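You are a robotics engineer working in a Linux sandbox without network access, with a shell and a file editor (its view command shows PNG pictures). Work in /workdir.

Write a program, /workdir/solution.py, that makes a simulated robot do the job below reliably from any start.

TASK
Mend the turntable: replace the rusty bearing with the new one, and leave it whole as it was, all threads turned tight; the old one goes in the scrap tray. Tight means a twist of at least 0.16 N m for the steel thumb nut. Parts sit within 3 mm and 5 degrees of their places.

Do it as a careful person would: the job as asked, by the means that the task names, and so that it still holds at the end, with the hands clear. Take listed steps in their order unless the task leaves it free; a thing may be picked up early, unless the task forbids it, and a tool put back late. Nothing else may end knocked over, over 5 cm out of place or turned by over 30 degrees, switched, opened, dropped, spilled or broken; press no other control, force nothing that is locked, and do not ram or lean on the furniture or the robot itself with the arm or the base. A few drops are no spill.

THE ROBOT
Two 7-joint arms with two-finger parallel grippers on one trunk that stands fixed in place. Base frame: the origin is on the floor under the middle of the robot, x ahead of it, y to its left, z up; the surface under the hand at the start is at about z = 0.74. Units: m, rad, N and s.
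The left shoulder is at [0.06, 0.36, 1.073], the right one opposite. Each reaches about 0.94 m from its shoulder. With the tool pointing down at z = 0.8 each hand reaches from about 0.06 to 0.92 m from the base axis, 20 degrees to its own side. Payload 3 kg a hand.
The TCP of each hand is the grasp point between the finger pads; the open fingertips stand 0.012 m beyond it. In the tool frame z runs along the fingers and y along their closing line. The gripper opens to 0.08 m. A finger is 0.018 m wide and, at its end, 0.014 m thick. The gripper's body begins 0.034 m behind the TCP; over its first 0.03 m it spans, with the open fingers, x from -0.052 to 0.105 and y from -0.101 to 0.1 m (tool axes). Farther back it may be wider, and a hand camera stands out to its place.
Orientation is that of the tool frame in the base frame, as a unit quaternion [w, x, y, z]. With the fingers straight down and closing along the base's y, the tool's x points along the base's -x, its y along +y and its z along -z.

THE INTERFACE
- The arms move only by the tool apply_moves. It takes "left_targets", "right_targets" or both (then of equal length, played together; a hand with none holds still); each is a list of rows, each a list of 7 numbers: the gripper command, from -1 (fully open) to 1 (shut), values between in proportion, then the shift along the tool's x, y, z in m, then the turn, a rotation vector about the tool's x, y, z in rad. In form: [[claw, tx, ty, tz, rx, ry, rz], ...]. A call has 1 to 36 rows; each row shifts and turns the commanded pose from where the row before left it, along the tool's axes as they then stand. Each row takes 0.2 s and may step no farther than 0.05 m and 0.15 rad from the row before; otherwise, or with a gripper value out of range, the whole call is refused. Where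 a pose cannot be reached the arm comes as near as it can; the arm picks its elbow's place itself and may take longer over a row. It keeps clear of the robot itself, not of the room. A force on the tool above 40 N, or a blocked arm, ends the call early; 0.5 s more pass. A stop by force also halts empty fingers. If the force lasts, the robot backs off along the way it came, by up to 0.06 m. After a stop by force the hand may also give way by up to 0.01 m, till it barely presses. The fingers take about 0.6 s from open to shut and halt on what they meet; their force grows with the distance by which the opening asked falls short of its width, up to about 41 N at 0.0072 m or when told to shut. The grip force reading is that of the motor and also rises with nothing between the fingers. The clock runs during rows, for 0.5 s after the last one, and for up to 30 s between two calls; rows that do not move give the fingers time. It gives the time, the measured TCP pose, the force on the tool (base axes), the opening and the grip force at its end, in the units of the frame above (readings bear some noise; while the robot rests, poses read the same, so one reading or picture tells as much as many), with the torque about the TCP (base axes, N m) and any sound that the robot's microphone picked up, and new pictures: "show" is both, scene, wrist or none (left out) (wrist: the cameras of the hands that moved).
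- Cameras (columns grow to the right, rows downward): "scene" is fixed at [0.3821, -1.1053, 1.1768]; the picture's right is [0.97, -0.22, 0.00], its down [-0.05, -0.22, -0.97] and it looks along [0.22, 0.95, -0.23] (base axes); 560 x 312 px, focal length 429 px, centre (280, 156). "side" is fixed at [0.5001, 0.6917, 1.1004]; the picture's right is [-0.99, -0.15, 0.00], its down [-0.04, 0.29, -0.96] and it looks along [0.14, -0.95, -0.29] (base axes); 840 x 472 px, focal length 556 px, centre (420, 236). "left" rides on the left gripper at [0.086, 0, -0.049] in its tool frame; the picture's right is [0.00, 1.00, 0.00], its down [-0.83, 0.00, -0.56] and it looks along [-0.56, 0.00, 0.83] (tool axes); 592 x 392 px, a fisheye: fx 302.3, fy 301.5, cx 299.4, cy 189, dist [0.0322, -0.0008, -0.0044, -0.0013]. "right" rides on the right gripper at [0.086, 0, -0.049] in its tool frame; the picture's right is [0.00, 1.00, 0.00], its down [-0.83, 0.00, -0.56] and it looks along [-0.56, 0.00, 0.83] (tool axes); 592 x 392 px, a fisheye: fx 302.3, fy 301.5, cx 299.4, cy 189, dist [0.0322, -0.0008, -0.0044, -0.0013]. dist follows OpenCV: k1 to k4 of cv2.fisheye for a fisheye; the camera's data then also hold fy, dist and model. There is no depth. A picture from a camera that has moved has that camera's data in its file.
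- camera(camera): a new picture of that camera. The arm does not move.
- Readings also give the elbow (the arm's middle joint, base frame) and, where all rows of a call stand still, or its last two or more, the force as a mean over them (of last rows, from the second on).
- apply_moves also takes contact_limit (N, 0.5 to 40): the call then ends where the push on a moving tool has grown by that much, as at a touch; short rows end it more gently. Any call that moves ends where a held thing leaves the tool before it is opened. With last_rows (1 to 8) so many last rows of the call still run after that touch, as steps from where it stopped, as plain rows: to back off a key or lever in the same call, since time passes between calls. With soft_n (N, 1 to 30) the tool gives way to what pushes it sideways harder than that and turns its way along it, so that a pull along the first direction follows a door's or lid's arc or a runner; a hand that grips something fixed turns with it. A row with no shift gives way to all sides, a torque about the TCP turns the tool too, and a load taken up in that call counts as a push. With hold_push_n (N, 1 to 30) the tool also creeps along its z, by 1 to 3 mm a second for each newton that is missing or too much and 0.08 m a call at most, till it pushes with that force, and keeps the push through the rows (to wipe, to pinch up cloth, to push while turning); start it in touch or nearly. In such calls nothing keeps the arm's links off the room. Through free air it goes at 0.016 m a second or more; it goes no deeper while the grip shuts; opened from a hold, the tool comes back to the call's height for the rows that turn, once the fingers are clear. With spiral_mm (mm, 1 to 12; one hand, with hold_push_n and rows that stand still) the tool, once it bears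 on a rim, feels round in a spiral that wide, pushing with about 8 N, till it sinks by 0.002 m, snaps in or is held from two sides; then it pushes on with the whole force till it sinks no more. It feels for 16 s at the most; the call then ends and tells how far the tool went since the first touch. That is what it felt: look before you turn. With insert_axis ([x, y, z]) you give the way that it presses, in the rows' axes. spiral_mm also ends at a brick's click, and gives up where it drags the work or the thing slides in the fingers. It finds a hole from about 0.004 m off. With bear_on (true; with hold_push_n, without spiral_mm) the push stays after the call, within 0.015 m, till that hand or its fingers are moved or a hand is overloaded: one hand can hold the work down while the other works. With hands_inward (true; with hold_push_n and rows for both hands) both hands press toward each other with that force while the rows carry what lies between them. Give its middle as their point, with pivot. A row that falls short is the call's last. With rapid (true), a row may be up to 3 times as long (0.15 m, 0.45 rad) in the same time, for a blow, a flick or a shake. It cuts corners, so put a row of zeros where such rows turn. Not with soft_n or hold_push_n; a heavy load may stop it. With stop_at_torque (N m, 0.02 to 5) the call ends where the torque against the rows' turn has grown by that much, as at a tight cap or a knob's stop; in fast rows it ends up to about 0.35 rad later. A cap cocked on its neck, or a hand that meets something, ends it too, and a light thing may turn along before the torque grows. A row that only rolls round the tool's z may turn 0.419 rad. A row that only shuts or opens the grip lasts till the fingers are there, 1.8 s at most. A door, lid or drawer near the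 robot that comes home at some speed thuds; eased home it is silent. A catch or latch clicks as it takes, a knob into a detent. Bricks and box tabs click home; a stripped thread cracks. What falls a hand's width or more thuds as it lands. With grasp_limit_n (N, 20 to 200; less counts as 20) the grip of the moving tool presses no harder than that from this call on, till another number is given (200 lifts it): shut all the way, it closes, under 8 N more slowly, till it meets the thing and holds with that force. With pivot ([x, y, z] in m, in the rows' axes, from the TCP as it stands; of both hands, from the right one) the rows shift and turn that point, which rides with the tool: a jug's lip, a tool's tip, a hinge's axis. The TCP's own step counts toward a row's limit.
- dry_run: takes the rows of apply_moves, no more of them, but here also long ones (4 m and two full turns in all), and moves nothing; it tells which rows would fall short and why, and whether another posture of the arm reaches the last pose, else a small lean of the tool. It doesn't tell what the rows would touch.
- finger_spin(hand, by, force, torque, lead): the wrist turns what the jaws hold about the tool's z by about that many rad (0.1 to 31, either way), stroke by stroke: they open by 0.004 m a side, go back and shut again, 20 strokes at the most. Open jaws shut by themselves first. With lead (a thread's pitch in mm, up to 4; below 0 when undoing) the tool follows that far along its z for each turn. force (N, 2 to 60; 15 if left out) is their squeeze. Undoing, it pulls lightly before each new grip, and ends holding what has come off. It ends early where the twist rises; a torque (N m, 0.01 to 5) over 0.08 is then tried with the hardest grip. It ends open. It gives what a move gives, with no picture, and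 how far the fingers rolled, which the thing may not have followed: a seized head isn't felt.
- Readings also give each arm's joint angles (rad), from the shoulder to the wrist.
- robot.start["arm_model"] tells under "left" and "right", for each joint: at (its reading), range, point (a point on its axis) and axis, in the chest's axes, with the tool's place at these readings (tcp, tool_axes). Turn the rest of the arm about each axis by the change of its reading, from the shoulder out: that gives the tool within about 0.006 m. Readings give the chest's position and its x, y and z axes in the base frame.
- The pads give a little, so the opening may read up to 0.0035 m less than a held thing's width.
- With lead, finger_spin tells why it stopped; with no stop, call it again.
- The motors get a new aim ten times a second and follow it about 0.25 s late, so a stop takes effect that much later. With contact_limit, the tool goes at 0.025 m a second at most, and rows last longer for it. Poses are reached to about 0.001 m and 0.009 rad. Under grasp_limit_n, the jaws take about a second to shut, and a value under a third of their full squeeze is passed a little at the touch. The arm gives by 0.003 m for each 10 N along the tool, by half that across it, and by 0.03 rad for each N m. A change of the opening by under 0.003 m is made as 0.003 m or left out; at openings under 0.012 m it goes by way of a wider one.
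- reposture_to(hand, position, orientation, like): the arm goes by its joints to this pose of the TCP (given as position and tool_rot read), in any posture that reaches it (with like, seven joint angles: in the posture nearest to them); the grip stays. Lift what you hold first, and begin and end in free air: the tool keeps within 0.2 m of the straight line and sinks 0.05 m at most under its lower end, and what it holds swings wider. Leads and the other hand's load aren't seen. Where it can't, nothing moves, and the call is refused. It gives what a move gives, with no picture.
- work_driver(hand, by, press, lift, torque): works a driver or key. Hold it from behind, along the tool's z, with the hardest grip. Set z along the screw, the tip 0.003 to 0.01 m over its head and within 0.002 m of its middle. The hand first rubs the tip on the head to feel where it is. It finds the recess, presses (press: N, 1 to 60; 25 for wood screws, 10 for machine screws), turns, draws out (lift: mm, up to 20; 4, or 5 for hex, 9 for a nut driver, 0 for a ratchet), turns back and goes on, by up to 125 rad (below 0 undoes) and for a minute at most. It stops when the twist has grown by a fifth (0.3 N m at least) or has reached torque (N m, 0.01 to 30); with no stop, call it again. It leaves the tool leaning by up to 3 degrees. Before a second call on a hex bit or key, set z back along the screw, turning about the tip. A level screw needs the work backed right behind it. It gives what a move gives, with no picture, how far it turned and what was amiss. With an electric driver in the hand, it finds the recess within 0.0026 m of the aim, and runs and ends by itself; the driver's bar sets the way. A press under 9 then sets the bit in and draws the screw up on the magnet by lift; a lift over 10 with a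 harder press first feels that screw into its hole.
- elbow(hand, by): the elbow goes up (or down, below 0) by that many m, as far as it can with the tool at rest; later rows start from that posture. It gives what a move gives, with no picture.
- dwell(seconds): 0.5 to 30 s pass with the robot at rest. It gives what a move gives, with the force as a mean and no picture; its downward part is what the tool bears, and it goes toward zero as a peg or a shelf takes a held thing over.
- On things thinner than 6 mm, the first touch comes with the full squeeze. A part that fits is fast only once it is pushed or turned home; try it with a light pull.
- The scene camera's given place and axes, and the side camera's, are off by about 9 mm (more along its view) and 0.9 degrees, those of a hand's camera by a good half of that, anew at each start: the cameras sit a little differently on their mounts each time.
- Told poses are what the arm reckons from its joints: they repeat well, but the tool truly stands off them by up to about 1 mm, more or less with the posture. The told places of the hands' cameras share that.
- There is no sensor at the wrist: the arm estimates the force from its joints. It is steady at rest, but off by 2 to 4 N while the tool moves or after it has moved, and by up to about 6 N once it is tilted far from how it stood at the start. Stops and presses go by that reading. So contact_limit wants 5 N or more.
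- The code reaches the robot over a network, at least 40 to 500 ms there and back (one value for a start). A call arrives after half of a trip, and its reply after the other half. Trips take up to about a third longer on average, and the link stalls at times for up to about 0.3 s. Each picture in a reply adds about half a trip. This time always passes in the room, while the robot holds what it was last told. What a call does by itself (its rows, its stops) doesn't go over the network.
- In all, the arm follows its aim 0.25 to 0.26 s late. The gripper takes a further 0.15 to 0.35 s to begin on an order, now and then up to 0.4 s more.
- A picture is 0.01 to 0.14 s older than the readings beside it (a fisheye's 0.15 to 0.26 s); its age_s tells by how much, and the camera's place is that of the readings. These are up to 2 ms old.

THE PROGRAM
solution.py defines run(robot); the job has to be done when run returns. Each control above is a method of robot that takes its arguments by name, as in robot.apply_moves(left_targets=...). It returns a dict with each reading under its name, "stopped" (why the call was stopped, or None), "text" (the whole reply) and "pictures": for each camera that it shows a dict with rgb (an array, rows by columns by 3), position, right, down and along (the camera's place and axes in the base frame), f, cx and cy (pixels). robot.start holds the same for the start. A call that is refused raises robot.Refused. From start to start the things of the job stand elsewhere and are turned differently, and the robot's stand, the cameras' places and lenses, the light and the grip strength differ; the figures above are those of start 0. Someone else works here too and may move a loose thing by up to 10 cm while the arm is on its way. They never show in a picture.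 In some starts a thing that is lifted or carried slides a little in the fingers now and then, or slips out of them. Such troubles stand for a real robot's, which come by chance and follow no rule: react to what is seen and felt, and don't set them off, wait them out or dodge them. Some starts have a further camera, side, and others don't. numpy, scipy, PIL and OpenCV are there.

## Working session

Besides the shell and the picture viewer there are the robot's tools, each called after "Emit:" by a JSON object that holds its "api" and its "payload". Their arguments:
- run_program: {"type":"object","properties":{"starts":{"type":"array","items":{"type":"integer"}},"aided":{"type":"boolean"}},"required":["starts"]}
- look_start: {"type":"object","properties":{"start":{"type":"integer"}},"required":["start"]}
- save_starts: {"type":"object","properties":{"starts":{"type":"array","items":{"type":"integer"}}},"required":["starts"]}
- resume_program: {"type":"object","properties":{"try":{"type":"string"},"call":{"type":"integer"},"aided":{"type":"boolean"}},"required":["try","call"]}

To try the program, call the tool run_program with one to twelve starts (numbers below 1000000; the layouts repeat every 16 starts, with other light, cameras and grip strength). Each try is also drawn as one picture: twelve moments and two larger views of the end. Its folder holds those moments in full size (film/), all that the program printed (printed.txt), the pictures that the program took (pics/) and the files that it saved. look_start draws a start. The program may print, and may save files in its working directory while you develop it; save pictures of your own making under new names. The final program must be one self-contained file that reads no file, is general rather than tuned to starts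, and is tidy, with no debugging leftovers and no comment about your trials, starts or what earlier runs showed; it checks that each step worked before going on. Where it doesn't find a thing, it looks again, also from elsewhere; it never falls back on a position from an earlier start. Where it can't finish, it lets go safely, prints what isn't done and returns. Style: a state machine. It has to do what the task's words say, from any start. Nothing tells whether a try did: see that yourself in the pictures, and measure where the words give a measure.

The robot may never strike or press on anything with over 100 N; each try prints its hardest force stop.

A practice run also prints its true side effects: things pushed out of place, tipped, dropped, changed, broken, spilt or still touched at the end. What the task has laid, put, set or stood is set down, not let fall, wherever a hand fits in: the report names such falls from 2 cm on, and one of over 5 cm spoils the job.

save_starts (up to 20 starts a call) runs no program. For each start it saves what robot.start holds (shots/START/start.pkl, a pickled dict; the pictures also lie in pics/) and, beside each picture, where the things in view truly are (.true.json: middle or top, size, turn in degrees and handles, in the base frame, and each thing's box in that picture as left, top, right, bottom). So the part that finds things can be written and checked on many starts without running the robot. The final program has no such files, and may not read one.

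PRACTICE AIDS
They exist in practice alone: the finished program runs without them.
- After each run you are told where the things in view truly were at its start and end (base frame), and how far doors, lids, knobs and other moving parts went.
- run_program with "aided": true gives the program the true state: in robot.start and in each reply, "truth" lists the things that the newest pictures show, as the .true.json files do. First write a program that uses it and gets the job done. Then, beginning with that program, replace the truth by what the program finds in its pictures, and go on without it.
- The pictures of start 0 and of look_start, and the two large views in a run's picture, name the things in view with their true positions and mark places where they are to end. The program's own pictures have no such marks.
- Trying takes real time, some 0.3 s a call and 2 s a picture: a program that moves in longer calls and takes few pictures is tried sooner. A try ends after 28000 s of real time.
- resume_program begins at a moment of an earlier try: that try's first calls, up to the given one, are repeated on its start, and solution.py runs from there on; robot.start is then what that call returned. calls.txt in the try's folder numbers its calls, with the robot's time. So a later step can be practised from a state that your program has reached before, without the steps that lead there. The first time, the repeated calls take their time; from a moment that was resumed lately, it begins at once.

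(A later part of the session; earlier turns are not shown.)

```bash
cd /workdir && cat src/p3_parts.py src/p4_hand.py
```

```text
# ---------------------------------------------------------------------------------------------- parts and trays

Pose = namedtuple("Pose", "centre axis")


def circle(axis, count):
    """Unit vectors all round an axis."""
    first = np.cross(axis, UP if abs(axis[2]) < 0.9 else heading(0.0))
    first /= np.linalg.norm(first)
    angles = np.arange(count)[:, None] * 2 * np.pi / count
    return np.cos(angles) * first + np.sin(angles) * np.cross(axis, first)


def cylinder(centre, diameter, height, axis=UP):
    """Points on both rims of a cylinder."""
    rim = centre + circle(axis, 24) * diameter / 2
    return np.vstack([rim - axis * height / 2, rim + axis * height / 2])


def stand(part, axis):
    """Height of a part's middle over its lowest point."""
    return (part.diameter * np.hypot(axis[0], axis[1]) + part.height * abs(axis[2])) / 2


def part_outline(part, pose, eye):
    """Points, tangents and outward directions of a part's silhouette, and of its bore's near rim where that is open."""
    sight, axis, radius = eye - pose.centre, pose.axis, part.diameter / 2
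    near = 1.0 if sight @ axis > 0 else -1.0
    out = circle(axis, 48)
    ends = np.where(out @ sight > radius, -near, near)
    tip = np.abs(out @ sight) > abs(axis @ sight)
    inset, drop = (part.bevel * ((ends > 0) & corner)[:, None] for corner in (tip, ~tip))
    pieces = [(out * (radius - inset) + axis * (ends[:, None] * part.height / 2 - drop), np.cross(axis, out), out + axis * ends[:, None] * tip[:, None])]
    across = np.cross(axis, sight) / np.linalg.norm(sight)
    count = int(15 * np.linalg.norm(across) * (part.height - part.bevel) / part.diameter)
    levels = ((np.arange(count)[:, None] + 0.5) / max(count, 1)) * (part.height - part.bevel) - part.height / 2
    for side in (across, -across) if count else ():
        side = np.tile(side / np.linalg.norm(side), (count, 1))
        pieces.append((side * radius + levels * axis, np.tile(axis, (count, 1)), side))
    if near < 0 or not part.bevel:
        pieces.append((out[::2] * part.bore / 2 + axis * near * part.height / 2, np.cross(axis, out[::2]), out[::2]))
    points, along, outward = map(np.vstack, zip(*pieces))
    return pose.centre + points, along, outward


def fit_part(views, part, pose, rise=1e-6, tilt=1e-6):
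    """Refine a part's pose on its outline, and tell the share of it that agrees; height and axis may be off by rise and tilt."""
    spread, start = np.array([0.01, 0.01, rise, tilt, tilt, tilt]), pose.centre

    def errors(step):
        turn = Rotation.from_rotvec(step[3:]).as_matrix()
        moved = [pose.centre + step[:3] + (points - pose.centre) @ turn.T for points, _, _ in outlines]
        return np.concatenate([*map(misfit, views, moved, edges), (step + np.r_[pose.centre - start, 0, 0, 0]) / spread])

    for reach in (4, 2, 2):
        outlines = [part_outline(part, pose, view.origin) for view in views]
        edges = [view.edges(*outline, reach, view.visible) for view, outline in zip(views, outlines)]
        result = least_squares(errors, np.zeros(6), bounds=(-2 * spread, 2 * spread), loss="cauchy", f_scale=reach / 3, x_scale=spread / 10)
        pose = Pose(pose.centre + result.x[:3], Rotation.from_rotvec(result.x[3:]).apply(pose.axis))
    weights = np.concatenate([each[2] for each in edges])
    in_sight = sum(np.sum(view.read(view.visible, outline[0]) > 0.9) for view, outline in zip(views, outlines))
    return pose, float(weights @ (np.abs(result.fun[:-6]) < 1.3 * weights) / max(in_sight, 16))


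def face_colours(view, part, top, visible):
    """How well the rings round the middle of a level face have the part's colours, from 0 to 1."""
    rings = [(top + circle(UP, 36) * radius, view.likeness(colour) * visible) for radius, colour in part.rings]
    return min(view.read(fits, ring).sum() / max(view.read(visible, ring).sum(), 8) for ring, fits in rings)


def resemblance(view, part, centre):
    """How much a place looks like the part lying flat: by its colours, its dark bore and its contrast with the ground."""
    top, out = centre + UP * part.height / 2, circle(UP, 36)
    face, *ground = (top + out * (part.diameter / 2 + beyond) for beyond in (-0.003, 0.002, 0.007))
    seen = view.read(view.visible, face) * view.read(view.visible, ground[1])
    contrast = ramp(np.abs(view.read(view.rgb, face) - view.read(view.rgb, np.array(ground))).max(axis=(0, 2)), 0.03, 0.08)
    score = face_colours(view, part, top, view.visible) * (contrast @ seen) / max(seen.sum(), 24)
    middle, rest = (np.median(view.read(view.rgb, points).max(axis=1)) for points in (top + out * part.bore / 5, face))
    return float(score * (ramp(middle / rest, 0.6, 0.8) if part.bevel else ramp(middle, 0.62, 0.48)))


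def spot_part(view, part, centre, half, floor):
    """The likeliest places of a part that lies flat at this height, by its rims and its colour."""
    pixel = np.linalg.norm(view.origin - at_height(centre, floor)) / view.focal[0]
    step = max(pixel, 0.0005)
    grid = level_grid(centre, half + part.diameter / 2, step, floor + part.height)
    straight, slanted = np.moveaxis(grain(view.read(view.rgb, grid), view.read(view.visible, grid), step / pixel), 2, 0)
    offsets = level_grid((0, 0), part.diameter / 2 + 2 * step, step, 0)
    radius, twice = np.linalg.norm(offsets, axis=2), 2 * np.arctan2(offsets[..., 1], offsets[..., 0])

    def mean(field, kernel, factor=1.0):
        return cv2.filter2D(field.astype(np.float32), -1, (factor * kernel / kernel.sum()).astype(np.float32))

    rims = [np.exp(-((radius - size / 2) / step) ** 2) for size in (part.diameter, part.bore)[:1 if part.bevel else 2]]
    score = np.mean([mean(straight, rim, np.cos(twice)) + mean(slanted, rim, np.sin(twice)) for rim in rims], axis=0)
    size, colour = part.rings[0]
    score *= ramp(mean(view.read(view.likeness(colour), grid), np.exp(-((radius - size) / step) ** 2)), 0.1, 0.5)
    score *= np.abs(grid[..., :2] - centre[:2]).max(axis=2) <= half
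    return peaks(score, grid, 0.15, 3)[:4] - UP * part.height / 2


def find_part(view, part, centre, half, floor):
    """All that looks like this part lying flat near a place, as (pose, score), the best first."""
    fits = [fit_part([view], part, Pose(place, UP)) for place in spot_part(view, part, centre, half, floor)]
    enough = (0.5, 0.75) if part.bevel else (0.1, 0.3)
    return sorted([(pose, resemblance(view, part, pose.centre) * ramp(share, *enough)) for pose, share in fits], key=lambda fit: -fit[1])


def traces(view, part, centre, half):
    """Places, the best first, where a patch of a part's colour shows, or for a pale part a hole; however it lies."""
    grid = level_grid(centre, half, 0.001, TABLE + 0.015)
    colour = part.rings[0][1]
    fits, size = view.read(view.likeness(colour), grid), 1000 * part.diameter / 4
    score = cv2.GaussianBlur(fits, (0, 0), size) - cv2.GaussianBlur(fits, (0, 0), 3 * size)
    if colour in ("pale", "white"):
        light = view.read(view.rgb.max(axis=2), grid)
        closed = cv2.morphologyEx(light, cv2.MORPH_CLOSE, np.ones((17, 17)))
        score = cv2.GaussianBlur(1 - light / (closed + 0.01), (0, 0), 2.5) * ramp(cv2.GaussianBlur(fits, (0, 0), 7), 0.4, 0.7)
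    return peaks(score * view.read(view.visible, grid), grid, 0.2, 12)


def right_way_round(views, part, pose):
    """The pose with the axis pointing away from the end that shows a dark hole."""
    vote = 0.0
    for view in views:
        facing = (view.origin - pose.centre) @ pose.axis
        end = pose.centre + pose.axis * np.sign(facing) * part.height / 2
        middle, rim = (np.median(view.read(view.rgb, end + circle(pose.axis, 12) * radius).max(axis=1))
                       for radius in (part.bore / 6, (part.bore + part.diameter) / 4))
        vote += facing * (middle / (rim + 0.01) - 0.75)
    return pose if vote > 0 else Pose(pose.centre, -pose.axis)


def find_fallen(views, part, trace, highest):
    """Pose and score of a part that lies in any way, up to so high, near the line of sight to a trace in the first view."""
    colours = [np.max([view.likeness(colour) for _, colour in part.rings], axis=0) for view in views]
    grains = [cv2.GaussianBlur(grain(view.rgb, view.visible), (0, 0), 1.0) for view in views]
    maps = [np.dstack([each, colour, view.visible]) for each, colour, view in zip(grains, colours, views)]

    def scores(pose, shifts):
        total = 0
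        for view, image in zip(views, maps):
            points, along, _ = part_outline(part, pose, view.origin)
            step = view.project(points + 1e-4 * along) - view.project(points)
            twice, length = 2 * np.arctan2(step[:, 1], step[:, 0]), np.linalg.norm(step, axis=1)
            offsets = (view.project(pose.centre + shifts) - view.project(pose.centre))[:, None]
            rim = view.sample(image, view.project(points) + offsets)
            body = view.sample(image, view.project(pose.centre + 0.75 * (points[:48:2] - pose.centre)) + offsets)
            lined_up = rim[..., 0] @ (length * np.cos(twice)) - rim[..., 1] @ (length * np.sin(twice))
            total += lined_up / np.maximum(rim[..., 3] @ length, 0.7 * length.sum()) * ramp(body[..., 2].sum(axis=1) / (body[..., 3].sum(axis=1) + 1), 0.2, 0.7)
        return total / len(views)

    tilts = np.radians(np.arange(22.5, 180 if part.bevel else 91, 22.5))
    axes = [UP] + [UP * np.cos(tilt) + out * np.sin(tilt) for tilt in tilts for out in circle(UP, round(16 * np.sin(tilt)))]
    shifts = level_grid((0, 0), 0.004 + part.diameter / 6, 0.0015, 0).reshape(-1, 3)
    guesses = []
    for axis, floor in product(axes, np.arange(TABLE, highest + 0.004, 0.008)):
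        rise = floor + stand(part, axis) - trace[2]
        pose = Pose(trace + (views[0].origin - trace) * rise / (views[0].origin[2] - trace[2]), axis)
        rated = scores(pose, shifts)
        guesses.append((rated.max(), Pose(pose.centre + shifts[rated.argmax()], axis)))
    poses = [fit_part(views, part, pose, 0.01, 0.3)[0] for _, pose in sorted(guesses, key=lambda guess: -guess[0])[:12]]
    if part.bevel:
        poses = [fit_part(views, part, right_way_round(views, part, pose), 0.01, 0.3)[0] for pose in poses]
    else:
        poses = [Pose(pose.centre, pose.axis * np.copysign(1, pose.axis[2])) for pose in poses]
    return max([(pose, float(scores(pose, np.zeros((1, 3)))[0])) for pose in poses], key=lambda fit: fit[1])


def find_tray(view, colour, centre, half):
    """Pose (x, y, yaw) of the tray of this colour, or None."""
    grid = level_grid(centre, half + TRAY_WIDTH, 0.002, TRAY_RIM - 0.002)
    pose, score = best_rectangle(view.read(view.likeness(colour), grid), grid, np.full(2, TRAY_WIDTH), 0.006)
    return pose if score > 0.55 else None


# ---------------------------------------------------------------------------------------------- the hands

LEAN = np.radians(45)
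GRIP_HEIGHT = 0.019                 # of the leaning TCP over a part's foot: the fingers' corners just clear the ground
HOVER = SPINDLE_TOP + 0.029         # TCP height at which a held part passes over the spindle
LOOKOUT = TABLE + 0.340
LOOKOUT_PLACES = [(0.64, 0.04), (0.55, 0.20), (0.55, -0.15), (0.74, 0.10), (0.45, 0.0)]
EASY_REACH = 0.52                   # distance from the shoulder that suits the arm best
FULL_GRIP = 200
# Headings of the leaning tool against the line from the shoulder, best first. The mirrored ones lie most of a turn away.
WORK_ANGLES = np.array([1.05, 0.8, 1.3, 0.55, 1.55, 1.8])
ALL_ANGLES = np.r_[WORK_ANGLES, 2 * np.pi - WORK_ANGLES]


class Setback(Exception):
    """A step has not worked."""


def tool_axes(yaw, lean):
    """The tool leaning toward the heading yaw, camera uppermost, with its closing line level."""
    return Rotation.from_euler("ZY", [yaw, -lean]).as_matrix() @ np.diag([1.0, -1.0, -1.0])


class Hand:
    """One arm. Rows continue from the commanded pose, so that is tracked and checked against the readings."""

    def __init__(self, robot, name):
        self.robot, self.name = robot, name
        self.side = 1 if name == "left" else -1
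        self.shoulder = np.array(robot.start["chest position"]) + [0.06, 0.36 * self.side, 0.0]
        self.reply = robot.start
        self.mount, self.calibrated = np.zeros(6), False
        self.claw, self.open_width = -1.0, 0.08
        self.heard, self.strained = "", False
        self.resync()

    def reading(self, name):
        return np.array(self.reply[f"{self.name}_{name}"])

    def measured_axes(self):
        return Rotation.from_quat(np.roll(self.reading("tool_rot"), -1)).as_matrix()

    def resync(self):
        """Take the measured pose as the commanded one; the last joint tells which full turn the yaw is in."""
        self.point, self.axes = self.reading("position"), self.measured_axes()
        rough = self.yaw_at(self.point, self.reading("joint angles")[6] + np.pi)
        self.yaw = rough + (np.arctan2(self.axes[0, 1], -self.axes[1, 1]) - rough + np.pi) % (2 * np.pi) - np.pi
        self.lean = np.arctan2(self.axes[:, 2] @ heading(self.yaw), -self.axes[2, 2])

    def yaw_at(self, point, angle):
        return np.arctan2(point[1] - self.shoulder[1], point[0] - self.shoulder[0]) + self.side * angle

    def angle(self):
        return self.side * (self.yaw - self.yaw_at(self.point, 0.0))

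    def slack(self, point, axes):
        """How far a pose is from stretching the arm straight, and from folding it up."""
        wrist = point - 0.21 * axes[:, 2] - self.shoulder
        along = wrist @ axes[:, 2]
        return min(0.719 - np.hypot(along, np.linalg.norm(wrist - along * axes[:, 2]) - 0.088), np.linalg.norm(wrist) - 0.255)

    def drawn_in(self, point, axes, spare=0.004):
        """The point, moved toward or away from the shoulder as far as the arm needs."""
        while self.slack(point, axes) < spare and abs(gap(point, self.shoulder) - EASY_REACH) > 0.002:
            point = point + np.copysign(0.002, EASY_REACH - gap(point, self.shoulder)) * heading(self.yaw_at(point, 0.0))
        return point

    def work_yaws(self, point, spare=0.015, angles=WORK_ANGLES, lean=LEAN):
        """The headings, best first, with which the leaning tool can come down on a point."""
        yaws = [self.yaw_at(point, angle) for angle in angles]
        return [yaw for yaw in yaws if min(self.slack(at_height(point, z), tool_axes(yaw, lean)) for z in (point[2], HOVER)) > spare]

    def play(self, rows, **options):
        """Play rows, keeping what was heard meanwhile; returns why they were stopped, if they were."""
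        self.reply = self.robot.apply_moves(**{f"{self.name}_targets": rows}, **options)
        self.heard += " ".join(line for line in self.reply["text"].splitlines() if line.startswith("heard"))
        stopped = self.reply["stopped"] or ""
        if "left the tool" in stopped:
            self.resync()
            raise Setback("the held part slipped out of the fingers")
        return stopped

    def send(self, rows, **options):
        """Play rows that end at the commanded pose; returns False where a touch ended them."""
        stopped = self.play(rows, **options)
        if "row's line" in stopped:
            return False
        error = self.reading("position") - self.point
        turned = Rotation.from_matrix(self.axes.T @ self.measured_axes()).magnitude()
        astray = np.linalg.norm(error) > 0.008 or turned > 0.04
        if stopped or astray or "out of reach" in self.reply["text"]:
            self.resync()
        elif not options:
            self.point = self.point + 0.6 * error
        if stopped or astray:
            self.strained = not stopped
            raise Setback(f"the {self.name} hand did not get where it was sent ({stopped[:80] or 'out of reach'})")
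        return True

    def move(self, point, yaw=None, lean=None, step=0.03, rest=0, **options):
        """Go to a pose, then stand still for so many rows; returns False where a touch ended the move."""
        start, old = self.point, np.array([self.yaw, self.lean])
        new = np.array([self.yaw if yaw is None else yaw, self.lean if lean is None else lean])
        distance, turn = np.linalg.norm(point - start), np.linalg.norm(new - old)
        rolling = old[1] == new[1] == 0 and distance < 0.003
        count = int(np.ceil(max(1, distance / step, turn / (0.41 if rolling else 0.135))))
        shares = list(np.arange(1, count + 1) / count) + [1.0] * rest
        for first in range(0, len(shares), 36):
            rows = []
            for share in shares[first:first + 36]:
                self.yaw, self.lean = new if share == 1 else old + share * (new - old)
                place, axes = start + share * (point - start), tool_axes(self.yaw, self.lean)
                if share < 1 and place[2] > HOVER - 0.001 and not rolling:
                    place = self.drawn_in(place, axes, min(0.004, self.slack(point, tool_axes(*new))))
                turning = Rotation.from_matrix(self.axes.T @ axes).as_rotvec()
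                rows.append([self.claw, *map(float, (place - self.point) @ self.axes), *map(float, turning)])
                self.point, self.axes = place, axes
            if not self.send(rows, **options):
                line = (point - start) / max(distance, 1e-9)
                self.point = start + line * np.clip((self.reading("position") - start) @ line, 0, distance)
                return False
        return True

    def lift_to(self, z, **options):
        return self.move(at_height(self.point, z), **options)

    def feel_to(self, z, limit):
        """Go slowly up or down to a height; returns False where a touch of limit newtons came first."""
        return self.lift_to(z, step=0.005, contact_limit=limit)

    def ease_to(self, z, limit=8):
        """The same where no touch is expected: since the force reading wanders, a first stop is checked by a second try."""
        if self.feel_to(z, limit):
            return True
        self.lift_to(self.point[2] - np.copysign(0.003, z - self.point[2]))
        return self.feel_to(z, limit)

    def travel(self, point, yaw, lean=LEAN, rest=1):
        """Rise over all that stands on the table and go to a pose up there, or as near to it as the arm reaches."""
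        if self.point[2] < HOVER - 0.001:
            self.lift_to(HOVER)
        angle = self.side * (yaw - self.yaw_at(point, 0.0))
        if (self.lean > 0 or lean > 0) and (angle > np.pi) != (self.angle() > np.pi):
            gate = self.drawn_in(at_height(self.point, max(self.point[2], HOVER + 0.03)), tool_axes(0.0, 0.0), 0.02)
            for each in (self.angle(), angle):
                self.move(gate, self.yaw_at(gate, np.clip(each, 1.3, 2 * np.pi - 1.3)), 0.0)
        self.move(self.drawn_in(point, tool_axes(yaw, lean), 0.001), yaw, lean, rest=rest)

    def set_opening(self, width):
        """Set the opening that the next rows ask for."""
        self.claw = float(np.clip(1 - width / 0.04, -1, 1))
        self.open_width = width or self.open_width

    def grip(self, width, **options):
        self.set_opening(width)
        self.send([[self.claw, 0, 0, 0, 0, 0, 0]], **options)

    def holds(self, width):
        return abs(self.reading("opening") - width + 0.001) < 0.003 and self.reading("grasp_force") > 8

    def push_down(self, force, **options):
        """Push straight down for a while."""
        self.play([[self.claw, 0, 0, 0, 0, 0, 0]] * 6, hold_push_n=force, insert_axis=list(map(float, -UP @ self.axes)), **options)
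        self.resync()

    def turn_to_stop(self, angle, torque):
        """Turn slowly about the vertical; returns whether the twist grew by that much on the way."""
        count = min(36, int(np.ceil(abs(angle) / 0.06)))
        stopped = self.play([[self.claw, 0, 0, 0, *map(float, UP @ self.axes * angle / count)]] * count, stop_at_torque=torque)
        self.resync()
        return bool(stopped)

    def look(self):
        picture = self.robot.camera(camera=self.name)["pictures"][self.name]
        return View(picture, self.reading("position"), self.measured_axes(), self.reading("opening"), self.mount)

    def look_down_on(self, point, z, back=0.035, aside=0.0):
        """A view of a place, with the TCP at the height z, so far short of it and so far to its left."""
        yaw = (self.work_yaws(at_height(point, z)) or [self.yaw_at(point, min(WORK_ANGLES))])[0]
        self.travel(at_height(point, z) - back * heading(yaw) + aside * heading(yaw + np.pi / 2), yaw, rest=2)
        return self.look()

    def untangle(self):
        """Go back, high above the table, to the posture in which the arm began."""
        self.move(self.drawn_in(at_height(self.point, LOOKOUT), self.axes, 0.02))
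        position, orientation, like = (list(self.robot.start[f"{self.name}_{name}"]) for name in ("position", "tool_rot", "joint angles"))
        self.reply = self.robot.reposture_to(hand=self.name, position=position, orientation=orientation, like=like)
        self.strained = False
        self.resync()

    def withdraw(self):
        """Go up and out to this hand's own side."""
        point = np.array([0.40, 0.52 * self.side, TABLE + 0.38])
        if gap(point, self.point) > 0.01:
            self.travel(point, self.yaw_at(point, np.clip(self.angle(), 1.05, 2 * np.pi - 1.3)), self.lean, rest=0)


# ---------------------------------------------------------------------------------------------- room to work

Block = namedtuple("Block", "pose size radius top hollow")
CLUTTER_TOP = TABLE + 0.08


def hand_points(opening):
    """Points all over the gripper, its camera and the wrist, in the tool's axes."""
    groups = [box_corners((-0.009, 0, 0.009), side * (opening / 2 + np.linspace(0, thick, 3)), (z,))
              for side in (-1, 1) for z, thick in ((0.013, 0.013), (0.0, 0.015), (-0.012, 0.022), (-0.024, 0.030))]
    groups += [box_corners((-x, x), np.linspace(-0.1, 0.1, 17), (z,)) for x, z in ((0.018, -0.034), (0.028, -0.055), (0.032, -0.085))]
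    groups.append(box_corners((-0.040, -0.052), (-0.018, 0, 0.018), np.linspace(-0.088, -0.048, 5)))
    groups.append(box_corners((0.06, 0.085, 0.105), (-0.02, 0, 0.02), (-0.065, -0.04)))
    groups += [circle(UP, 12) * 0.055 + UP * z for z in (-0.12, -0.16, -0.20)]
    return np.vstack(groups)


def block_distance(block, points):
    """Distance of points from a block's side as seen from above; below 0 within it."""
    local = np.abs((points - at_height(block.pose, 0)) @ heading(block.pose[2] + np.array([0, np.pi / 2])).T) - block.size / 2
    return np.linalg.norm(np.maximum(local, 0), axis=-1) + np.minimum(local.max(axis=-1), 0) - block.radius


class Floor:
    """A map of where the table is bare, and of where it is covered by the mat."""

    STEP = 0.004

    def __init__(self, views, base, known):
        self.grid = level_grid(base, 0.44, self.STEP, TABLE)
        white = np.any([block_distance(block, self.grid) < 0.012 for block in known], axis=0)
        tan = np.zeros_like(white)
        for view in views:
            steep = np.linalg.norm((self.grid - view.origin)[..., :2], axis=2) < 1.3 * (view.origin[2] - TABLE)
            white |= steep & (view.read(view.likeness("white"), self.grid) > 0.5)
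            tan |= steep & (view.read(view.likeness("tan"), self.grid) > 0.5)
        labels = cv2.connectedComponents(cv2.morphologyEx(white.astype(np.uint8), cv2.MORPH_OPEN, np.ones((3, 3))))[1]
        mat = labels == labels[len(labels) // 2, len(labels) // 2]
        bare = (mat | tan).astype(np.uint8)
        bare = cv2.morphologyEx(bare, cv2.MORPH_CLOSE, np.ones((3, 3)))
        bare[:np.argmax(mat.sum(axis=1) > 25)] = 1
        self.on_mat, self.off_clutter = (cv2.distanceTransform(np.pad(mask.astype(np.uint8), 1), cv2.DIST_L2, 5)[1:-1, 1:-1] * self.STEP
                                         for mask in (mat, bare))

    def at(self, layer, points):
        return View.sample(layer, (points[..., 1::-1] - self.grid[0, 0, 1::-1]) / self.STEP)

    def clearance(self, points, blocks):
        """The least distance of points from the known things, and from all else that stands on the table."""
        least = np.maximum(self.at(self.off_clutter, points) - self.STEP, points[:, 2] - CLUTTER_TOP).min()
        for block in blocks:
            aside = block_distance(block, points)
            least = min(least, np.maximum(np.abs(aside) - 0.002 if block.hollow else aside, points[:, 2] - block.top).min())
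        return least
```

```bash
cd /workdir && sed -n 1,420p src/p5_job.py
```

```text
# ---------------------------------------------------------------------------------------------- the job

WHOLE = [NEW] + UPPER_PARTS
NUT_FREE_RISE = THREAD_PITCH * THREAD_TURNS
# Strokes that turn the nut: the tool's lean, and its first and last heading. Leaning outward gives reach, but shorter strokes.
STROKES = ((0.0, -0.25, 5.0), (-0.2, 1.9, 4.4), (-0.45, 2.2, 4.1))
NUT_JAWS = NUT.diameter + 0.013
TIGHT = 0.16
ROOM = 0.012                        # clearance round the hand that is as good as any more
MOST_LEAN = 0.95                    # beyond this the gripper's body would meet the table
MOST_VISITS = 8                     # to any state while the stack stays the same

# A way to take a fallen part. Set down with the tool at release_lean, it is left tilted by residue.
Grasp = namedtuple("Grasp", "hand point yaw lean release_lean residue grip_height")


def jaws_for(part):
    return min(0.08, part.diameter + 0.018)


def rest_height(part):
    """Height of a part's foot when it is merely slid on to the spindle."""
    return part.seat + (NUT_FREE_RISE if part is NUT else 0.0)


def fallen_grasps(hand, part, pose):
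    """All ways in which a hand reaches a part across its diameter, however it lies."""
    level = np.hypot(*pose.axis[:2]) < 0.2
    for lean, (lowest, highest) in ((LEAN, (0.5, 1.85)), (LEAN, (4.45, 5.75)), (0.0, (-0.2, 5.0)), (-0.15, (-0.2, 5.0))):
        along = hand.side * (np.arctan2(pose.axis[1], pose.axis[0]) - hand.yaw_at(pose.centre, 0.0)) % np.pi
        angles = np.arange(lowest, highest, 0.25) if level else along + np.pi * np.arange(-1, 2)
        for yaw in hand.work_yaws(pose.centre, 0.012, angles[(angles >= lowest) & (angles <= highest)], lean):
            tilt = np.arctan2(pose.axis @ heading(yaw), pose.axis[2])
            tilt += 2 * np.pi * (tilt < -2.9)
            release_lean = np.clip(lean + tilt, 0.0, MOST_LEAN) if abs(tilt) > 0.2 else LEAN if lean == LEAN else 0.0
            turn = Rotation.from_matrix(tool_axes(yaw, release_lean) @ tool_axes(yaw, lean).T)
            for back, up in ((0.0, 0.0), (0.005, 0.0), (-0.005, 0.0), (0.0, 0.008)):
                offset = UP * max(up, GRIP_HEIGHT - stand(part, pose.axis)) - back * heading(yaw)
                height = max(turn.apply(offset)[2] + stand(part, turn.apply(pose.axis)), GRIP_HEIGHT - 0.003)
                yield Grasp(hand, pose.centre + offset, yaw, lean, release_lean, abs(tilt - release_lean + lean), height)


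class Job:
    """The state machine. Each state is a method that returns the next one."""

    def __init__(self, robot):
        self.robot = robot
        self.troubles = (Setback, robot.Refused)
        self.hands = [Hand(robot, "left"), Hand(robot, "right")]
        self.hand = self.fitter = self.hands[0]     # the hand at work, and the one that works on the spindle
        self.base = self.floor = None
        self.overviews, self.trays, self.taken_spots = [], {}, []
        self.stack = [RUSTY] + UPPER_PARTS          # what is on the spindle, from the bottom up
        self.loose = {}                             # poses of the parts that lie about
        self.lost = {}                              # last known places of the parts that have to be looked for
        self.awkward = None                         # a loose part that can't be taken in the usual way
        self.held, self.grip_height = None, GRIP_HEIGHT
        self.release_lean = None                    # set where the held part has to be put down and taken anew
        self.nut_engaged, self.nut_tight, self.cap_home = True, False, False

    def run(self):
        state, visits = self.survey, Counter()
        while state:
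            step = (state.__name__, self.in_scrap(RUSTY), *self.stack)
            visits[step] += 1
            try:
                state = state() if visits[step] <= MOST_VISITS else self.give_up
            except self.troubles as trouble:
                print(f"Setback in '{state.__name__}': {trouble}")
                state = self.regroup

    def next_state(self):
        """Choose the next step from what is held, what is on the spindle and what lies about."""
        sound = self.stack == WHOLE[:len(self.stack)] and (self.cap_home or CAP not in self.stack)
        if self.held:
            if self.release_lean is not None:
                return self.park
            if self.held is RUSTY:
                return self.scrap if self.hand.work_yaws(at_height(self.trays["red"], TRAY_FLOOR + GRIP_HEIGHT)) else self.park
            return self.fit if sound and self.held is WHOLE[len(self.stack)] and self.hand is self.fitter else self.park
        if self.awkward:
            return self.rescue
        if self.lost:
            return self.check_stack if gap(next(iter(self.lost.values())), self.base) < 0.05 else self.search
        if not sound:
            return self.unscrew if self.stack[-1] is NUT and self.nut_engaged else self.take_off
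        if self.stack and self.stack[-1] is NUT and not self.nut_tight:
            return self.tighten
        return self.inspect if self.stack == WHOLE and self.in_scrap(RUSTY) else self.fetch

    # ---- what is known of the table

    def nearest(self, point):
        return min(self.hands, key=lambda hand: gap(hand.shoulder, point))

    def taker(self, part):
        """The hand that is to bring a part to its place."""
        return self.nearest(self.trays["red"]) if part is RUSTY else self.fitter

    def lose(self, part, point):
        self.loose.pop(part, None)
        self.lost[part] = point

    def blocks(self, without=None):
        """All known things as obstacles."""
        blocks = [Block(self.base, BASE_SIZE, 0, BASE_TOP + 0.002, False), Block(self.base, np.zeros(2), 0.009, SPINDLE_TOP + 0.008, False)]
        blocks += [Block(self.base, np.zeros(2), part.diameter / 2, part.seat + part.height, False) for part in self.stack]
        blocks += [Block(tray, np.full(2, TRAY_WIDTH - 0.003), 0, TRAY_RIM, True) for tray in self.trays.values()]
        return blocks + [Block(pose.centre, np.zeros(2), part.diameter / 2, pose.centre[2] + part.height / 2, False)
                         for part, pose in self.loose.items() if part is not without]

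    def room_at(self, point, yaw, lean, opening, part):
        """The clearance round the hand in a pose, from all but this part."""
        return min(ROOM, self.floor.clearance(point + hand_points(opening) @ tool_axes(yaw, lean).T, self.blocks(part)))

    def approach(self, hand, point, opening, part, angles=ALL_ANGLES, lean=LEAN):
        """The heading with which a hand has room at a point, and how much; (None, -1) out of reach."""
        best = (None, -1)
        for yaw in hand.work_yaws(point, 0.015, angles, lean):
            room = self.room_at(point, yaw, lean, opening, part)
            if room == ROOM:
                return yaw, room
            if room > best[1] + 0.0015:
                best = (yaw, room)
        return best

    def free_spot(self, part, lean):
        """The bare place on the mat, near the turntable, where this hand and the next have room for a part."""
        places = level_grid(self.base, 0.30, 0.01, TABLE + GRIP_HEIGHT).reshape(-1, 3)
        room = np.min([block_distance(block, places) for block in self.blocks()] + [self.floor.at(self.floor.on_mat, places)], axis=0)
        places = [place for place in places[room > part.diameter / 2 + 0.028] if all(gap(place, spot) > 0.07 for spot in self.taken_spots)]
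        for place in sorted(places, key=lambda place: gap(place, self.base) + 0.5 * abs(gap(place, self.hand.shoulder) - EASY_REACH)):
            if all(hand.work_yaws(place, 0.03) and self.approach(hand, place, jaws_for(part), part, WORK_ANGLES, each)[1] == ROOM
                   for hand, each in ((self.hand, lean), (self.taker(part), LEAN))):
                return place
        raise Setback(f"there is no room for the {part.name}")

    def within_tray(self, colour, point):
        """How far within a tray's rim a point lies."""
        return -block_distance(Block(self.trays[colour], np.full(2, TRAY_WIDTH), 0, TRAY_RIM, True), point)

    def in_scrap(self, part):
        return part in self.loose and self.within_tray("red", self.loose[part].centre) > part.diameter / 2 - 0.002

    def ground_at(self, point):
        return TRAY_FLOOR if any(self.within_tray(colour, point) > 0.005 for colour in self.trays) else TABLE

    # ---- looking

    def use(self, hand):
        """Put this hand to work, with the other one out of its way and its camera calibrated."""
        for other in self.hands:
            if other is not hand:
                other.withdraw()
        self.hand = hand
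        if self.base is not None and not hand.calibrated:
            self.calibrate()

    def sight_base(self, view, centre, half, least_support):
        """The base's pose in a view that shows it whole, or None."""
        pose, score = spot_base(view, centre, half)
        pose, support = fit_base(view, pose)
        if score < 0.9 or support < least_support:
            return None
        if self.base is not None:
            pose[2] = self.base[2] + (pose[2] - self.base[2] + np.pi / 2) % np.pi - np.pi / 2
        return pose

    def find_base(self):
        """Look for the turntable from high up, from one place after another; returns the view that shows it."""
        for place in ([] if self.base is None else [self.base]) + LOOKOUT_PLACES:
            view = self.hand.look_down_on(place, LOOKOUT, 0.2 if self.held else 0.035)
            pose = self.sight_base(view, place, 0.26, 2.5)
            if pose is not None:
                self.base = pose
                return view
        raise Setback("the turntable is not to be seen")

    def calibrate(self):
        """Find how the camera truly sits on the hand, from views of the base in several postures."""
        hand = self.hand
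        hand.set_opening(0.08)
        views = [self.find_base(), hand.look_down_on(self.base, HOVER + 0.04)]
        for angle, z in ((1.0, 0.06), (2.7, 0.10), (4.4, 0.06)):
            hand.travel(at_height(self.base, HOVER + z), hand.yaw_at(self.base, angle), 0.0, rest=2)
            views.append(hand.look())
        found = [(view, self.sight_base(view, self.base, 0.03, 0)) for view in views]
        found = [(view, pose) for view, pose in found if pose is not None]
        if len(found) < 4:
            raise Setback("the base is not clear in enough views")
        mount, base, support = fit_mount(*zip(*found))
        if support < 2.5:
            raise Setback("the views of the base disagree")
        hand.mount, hand.calibrated, self.base = mount, True, base
        self.overviews += [view for view, _ in found]
        hand.move(hand.point, hand.yaw_at(self.base, 1.05))

    def track_base(self, view, hiding=()):
        """Update the base's pose from a close view; returns whether it is still about where it was."""
        pose, support = fit_base(view, self.base, hiding)
        if support >= 2:
            self.base = pose
        return support >= 2

    def hover(self, z=HOVER):
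        """Bring the leaning tool over the spindle, wherever that now is; returns the view from there."""
        hand = self.hand
        for _ in range(4):
            aim = at_height(self.base, z)
            yaws = hand.work_yaws(at_height(self.base, RUSTY.seat + GRIP_HEIGHT))
            if not yaws:
                raise Setback("the turntable is out of reach")
            hand.travel(aim - heading(yaws[0]) * (0.06 if self.held in (DISC, PLATTER) else 0.0), yaws[0], rest=2)
            view = hand.look()
            hiding = [cylinder(hand.point - UP * 0.01, self.held.diameter + 0.004, 0.02)] if self.held else []
            if not self.track_base(view, hiding):
                self.find_base()
            elif gap(self.base, aim) < 0.003:
                return view
        raise Setback("the turntable does not stay in view")

    def tops_stack(self, part):
        """Look from above whether a part's face shows all round the spindle."""
        view, top = self.hover(HOVER + 0.004), rest_height(part) + part.height
        visible = view.visible.copy()
        if top < SPINDLE_TOP:
            view.cover(visible, cylinder(at_height(self.base, (top + SPINDLE_TOP) / 2), 0.008, SPINDLE_TOP - top))
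        share = face_colours(view, part, at_height(self.base, top), visible)
        print("     sits", part.name, round(share, 2)) if share < 0.95 else 0
        return share > 0.6

    def is_other(self, part, point):
        """Whether something else is known to be at a place."""
        return any(gap(point, place) < 0.012 for place in [self.base] + [pose.centre for other, pose in self.loose.items() if other is not part])

    def sight_part(self, view, part, near, half):
        """Note where a part lies flat in a view; returns whether it is there."""
        for pose, score in find_part(view, part, near, half, self.ground_at(near)):
            print('     seen', part.name, round(score, 2)) if score < 0.7 and half < 0.02 else 0
            if score > 0.5 and not self.is_other(part, pose.centre):
                self.loose[part] = Pose(at_height(pose.centre, self.ground_at(pose.centre) + part.height / 2), UP)
                return True
        return False

    def sight_fallen(self, part, point):
        """Look at a place from three sides, and note how the part lies there; returns whether it does."""
        views = [self.hand.look_down_on(point, HOVER, back, aside) for back, aside in ((0.11, 0.09), (0.11, -0.09), (0.0, 0.0))][::-1]
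        by_spindle = self.stack and gap(point, self.base) < 0.06
        highest = self.stack[-1].seat + self.stack[-1].height if by_spindle else BASE_TOP
        places = [place for place in traces(views[0], part, point, 0.05) if not self.is_other(part, place)][:3] or [point]
        pose, score = max((find_fallen(views, part, place, highest) for place in places), key=lambda fit: fit[1])
        print("     fallen", part.name, pose.centre.round(3), round(np.degrees(np.arccos(pose.axis[2]))), round(score, 2))
        if score < 0.45 or self.is_other(part, pose.centre):
            return False
        foot = pose.centre[2] - stand(part, pose.axis)
        ground = min((self.ground_at(pose.centre), BASE_TOP + 0.001), key=lambda z: abs(z - foot))
        self.loose[part] = Pose(pose.centre + UP * (ground - foot if foot < ground + 0.005 and foot > ground - 0.005 else 0.0), pose.axis)
        return True

    def sight_trays(self, view):
        """Note the trays that a view shows; returns their colours."""
        seen = {colour: find_tray(view, colour, self.trays.get(colour, self.base), 0.12 if colour in self.trays else 0.34) for colour in ("red", "green")}
        self.trays.update({colour: pose for colour, pose in seen.items() if pose is not None})
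        return [colour for colour, pose in seen.items() if pose is not None]

    def sight_held(self, view):
        """Where the middle of the held part is."""
        part = self.held
        expected = self.hand.reading("position") + UP * (part.height / 2 - self.grip_height)
        places = [expected, *spot_part(view, part, expected, 0.008, expected[2] - part.height / 2)]
        fits = [fit_part([view], part, Pose(place, UP), 0.001) for place in places]
        pose, share = max(fits, key=lambda fit: fit[1] - 30 * abs(fit[0].centre[2] - expected[2]))
        print("     held", part.name, ((pose.centre - expected) @ tool_axes(self.hand.yaw, 0) * 1e3).round(1), round(share, 2))
        if share < 0.3:
            raise Setback(f"the {part.name} is not clear in the fingers")
        return pose.centre

    # ---- handling

    def close_on(self, part, z):
        """Come down round a part and grip it; a little higher, where the fingers catch what it lies on."""
        hand = self.hand
        if not hand.ease_to(z) and hand.point[2] > z + 0.003:
            raise Setback(f"the fingers met something on the way down to the {part.name}")
        for _ in range(2):
            hand.grip(0, grasp_limit_n=FULL_GRIP)
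            if hand.holds(part.diameter):
                self.held, self.release_lean = part, None
                self.grip_height = GRIP_HEIGHT + hand.reading("position")[2] - z
                self.loose.pop(part, None)
                return
            print("     missed", part.name, hand.reading("opening"))
            hand.grip(hand.open_width)
            hand.lift_to(hand.point[2] + 0.0015)
        raise Setback(f"the fingers did not close on the {part.name}")

    def check_hold(self):
        if not self.hand.holds(self.held.diameter):
            raise Setback(f"the {self.held.name} is no longer in the fingers")

    def let_go(self, opening):
        """Open the fingers; until the part has been seen again it counts as lost."""
        self.lose(self.held, self.hand.point)
        self.held = None
        self.hand.grip(opening)

    def set_down(self, spot, yaw, lean, opening):
        """Carry the held part to a spot, lower it till it touches, let go, and see that it lies there."""
        hand, part = self.hand, self.held
        z = self.ground_at(spot) + self.grip_height
        hand.travel(at_height(spot, max(hand.point[2], HOVER)), yaw, lean, rest=0)
        hand.move(at_height(spot, z + 0.02))
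        for _ in range(3):
            if hand.point[2] > z + 0.002:
                hand.lift_to(z - 0.004, step=0.003, contact_limit=6)
        print("     down", part.name, round((hand.point[2] - z) * 1e3, 1)) if abs(hand.point[2] - z) > 0.002 else 0
        if hand.point[2] > z + 0.009:
            self.taken_spots.append(spot)
            raise Setback(f"something lies where the {part.name} is to go")
        self.let_go(opening)
        hand.lift_to(z + 0.05, rest=2)
        if self.release_lean is None and self.sight_part(hand.look(), part, spot, 0.015):
            del self.lost[part]

    def back_off(self):
        """Open fingers that no longer hold their part, and rise gently."""
        hand = self.hand
        if self.held and not hand.holds(self.held.diameter):
            self.let_go(hand.open_width)
        elif not self.held:
            hand.grip(hand.open_width)
        elif self.release_lean is None:
            self.release_lean = LEAN
        if hand.point[2] < HOVER - 0.001 and not hand.ease_to(HOVER, 15):
            raise Setback(f"the {hand.name} hand is caught on something")

    def stroke(self):
        """The lean, and the lowest and highest yaw, of the longest stroke that the arm can make round the spindle."""
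        hand = self.hand
        for lean, *angles in STROKES:
            yaws = sorted(hand.yaw_at(self.base, angle) for angle in angles)
            if min(hand.slack(at_height(self.base, z), tool_axes(yaw, lean)) for yaw in yaws for z in (NUT.seat, HOVER)) > 0.006:
                return lean, *yaws
        raise Setback("the nut is out of reach")

    def come_round_nut(self, z):
        """Bring the fingers round the nut from above; two opposite views give the axis free of the camera's errors."""
        self.use(self.fitter)
        hand = self.hand
        self.hover(HOVER + 0.004)
        lean, low, high = self.stroke()
        hand.set_opening(NUT_JAWS)
        over = hand.drawn_in(at_height(self.base, hand.point[2]), tool_axes(0.0, 0.0), 0.008)
        seen = []
        for angle in (1.05, 1.05 + np.pi):
            hand.move(over, hand.yaw_at(self.base, angle), 0.0, rest=2)
            if not self.track_base(hand.look()):
                raise Setback("the base is not where it was")
            seen.append(self.base)
        hand.move(over, hand.yaw_at(self.base, np.pi), lean)
        hand.move(at_height(np.mean(seen, axis=0), over[2]))
        if not hand.ease_to(z):
            raise Setback("the fingers met something on the way down to the nut")
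        return low, high

    def grip_nut(self, yaw, force):
        """Turn the open fingers back to a yaw and take the nut anew."""
        self.hand.move(self.hand.point, yaw)
        self.hand.grip(0, grasp_limit_n=force)
        if not self.hand.holds(NUT.diameter):
            raise Setback("the fingers did not close on the nut")

    def turn_nut(self, turns, z, start, end):
        """Turn the nut anticlockwise (clockwise below 0) in strokes between two yaws, following its thread from the height z."""
        hand = self.hand
        count = int(np.ceil(turns * 2 * np.pi / (end - start)))
        for stroke in range(count):
            self.grip_nut(start, FULL_GRIP if stroke == 0 and turns > 0 else 25)
            rise = min(THREAD_PITCH * turns * (stroke + 1) / count, NUT_FREE_RISE)
            hand.move(at_height(hand.point, z + rise), start + 2 * np.pi * turns / count)
            hand.grip(NUT_JAWS)

    def twist_tight(self, start):
        """One slow clockwise stroke with the hardest grip; returns whether the nut has taken well over the twist that makes it tight."""
        hand = self.hand
        self.grip_nut(start, FULL_GRIP)
        zero, twists = max(hand.reading("ft_torque")[2], 0.0), []
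        if hand.turn_to_stop(-1.1, 1.5 * TIGHT):
            while len(twists) < 12 and sum(twist > 1.9 * TIGHT for twist in twists[:-2]) < 2:
                hand.move(hand.point, hand.yaw - 0.06, rest=1)
                twists.append(hand.reading("ft_torque")[2] - zero)
        print("     twist", zero, np.round(twists, 2))
        hand.grip(NUT_JAWS)
        return sum(twist > 1.9 * TIGHT for twist in twists) >= 2

    def leave_nut(self):
        hand = self.hand
        hand.move(hand.point, hand.yaw_at(self.base, np.pi))
        hand.lift_to(HOVER + 0.004)
        hand.move(hand.drawn_in(hand.point, tool_axes(0.0, 0.0), 0.008), lean=0.0)
        hand.move(hand.point, hand.yaw_at(self.base, 1.05))

    def lower_to_seat(self):
        """Slide the held part down the spindle, feeling round for the bore where it stops short."""
        hand, part = self.hand, self.held
        home, wiggles = rest_height(part) + self.grip_height, 0
        while wiggles < 3:
            before = hand.reading("position")[2]
            hand.feel_to(home - 0.004, 7)
            print("     on", round((hand.reading("position")[2] - home) * 1e3, 1)) if hand.reading("position")[2] > home + 0.002 else 0
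            if hand.reading("position")[2] > home + 0.002 and (part is CAP or hand.reading("position")[2] > before - 0.001):
                hand.push_down(15 if part is CAP else 8, spiral_mm=4)
                wiggles += 1
                print("     wiggled", round((hand.point[2] - home) * 1e3, 1))
            if hand.reading("position")[2] < home + 0.002 or "snap" in hand.heard:
                return
        raise Setback(f"the {part.name} does not go down to its seat")
```

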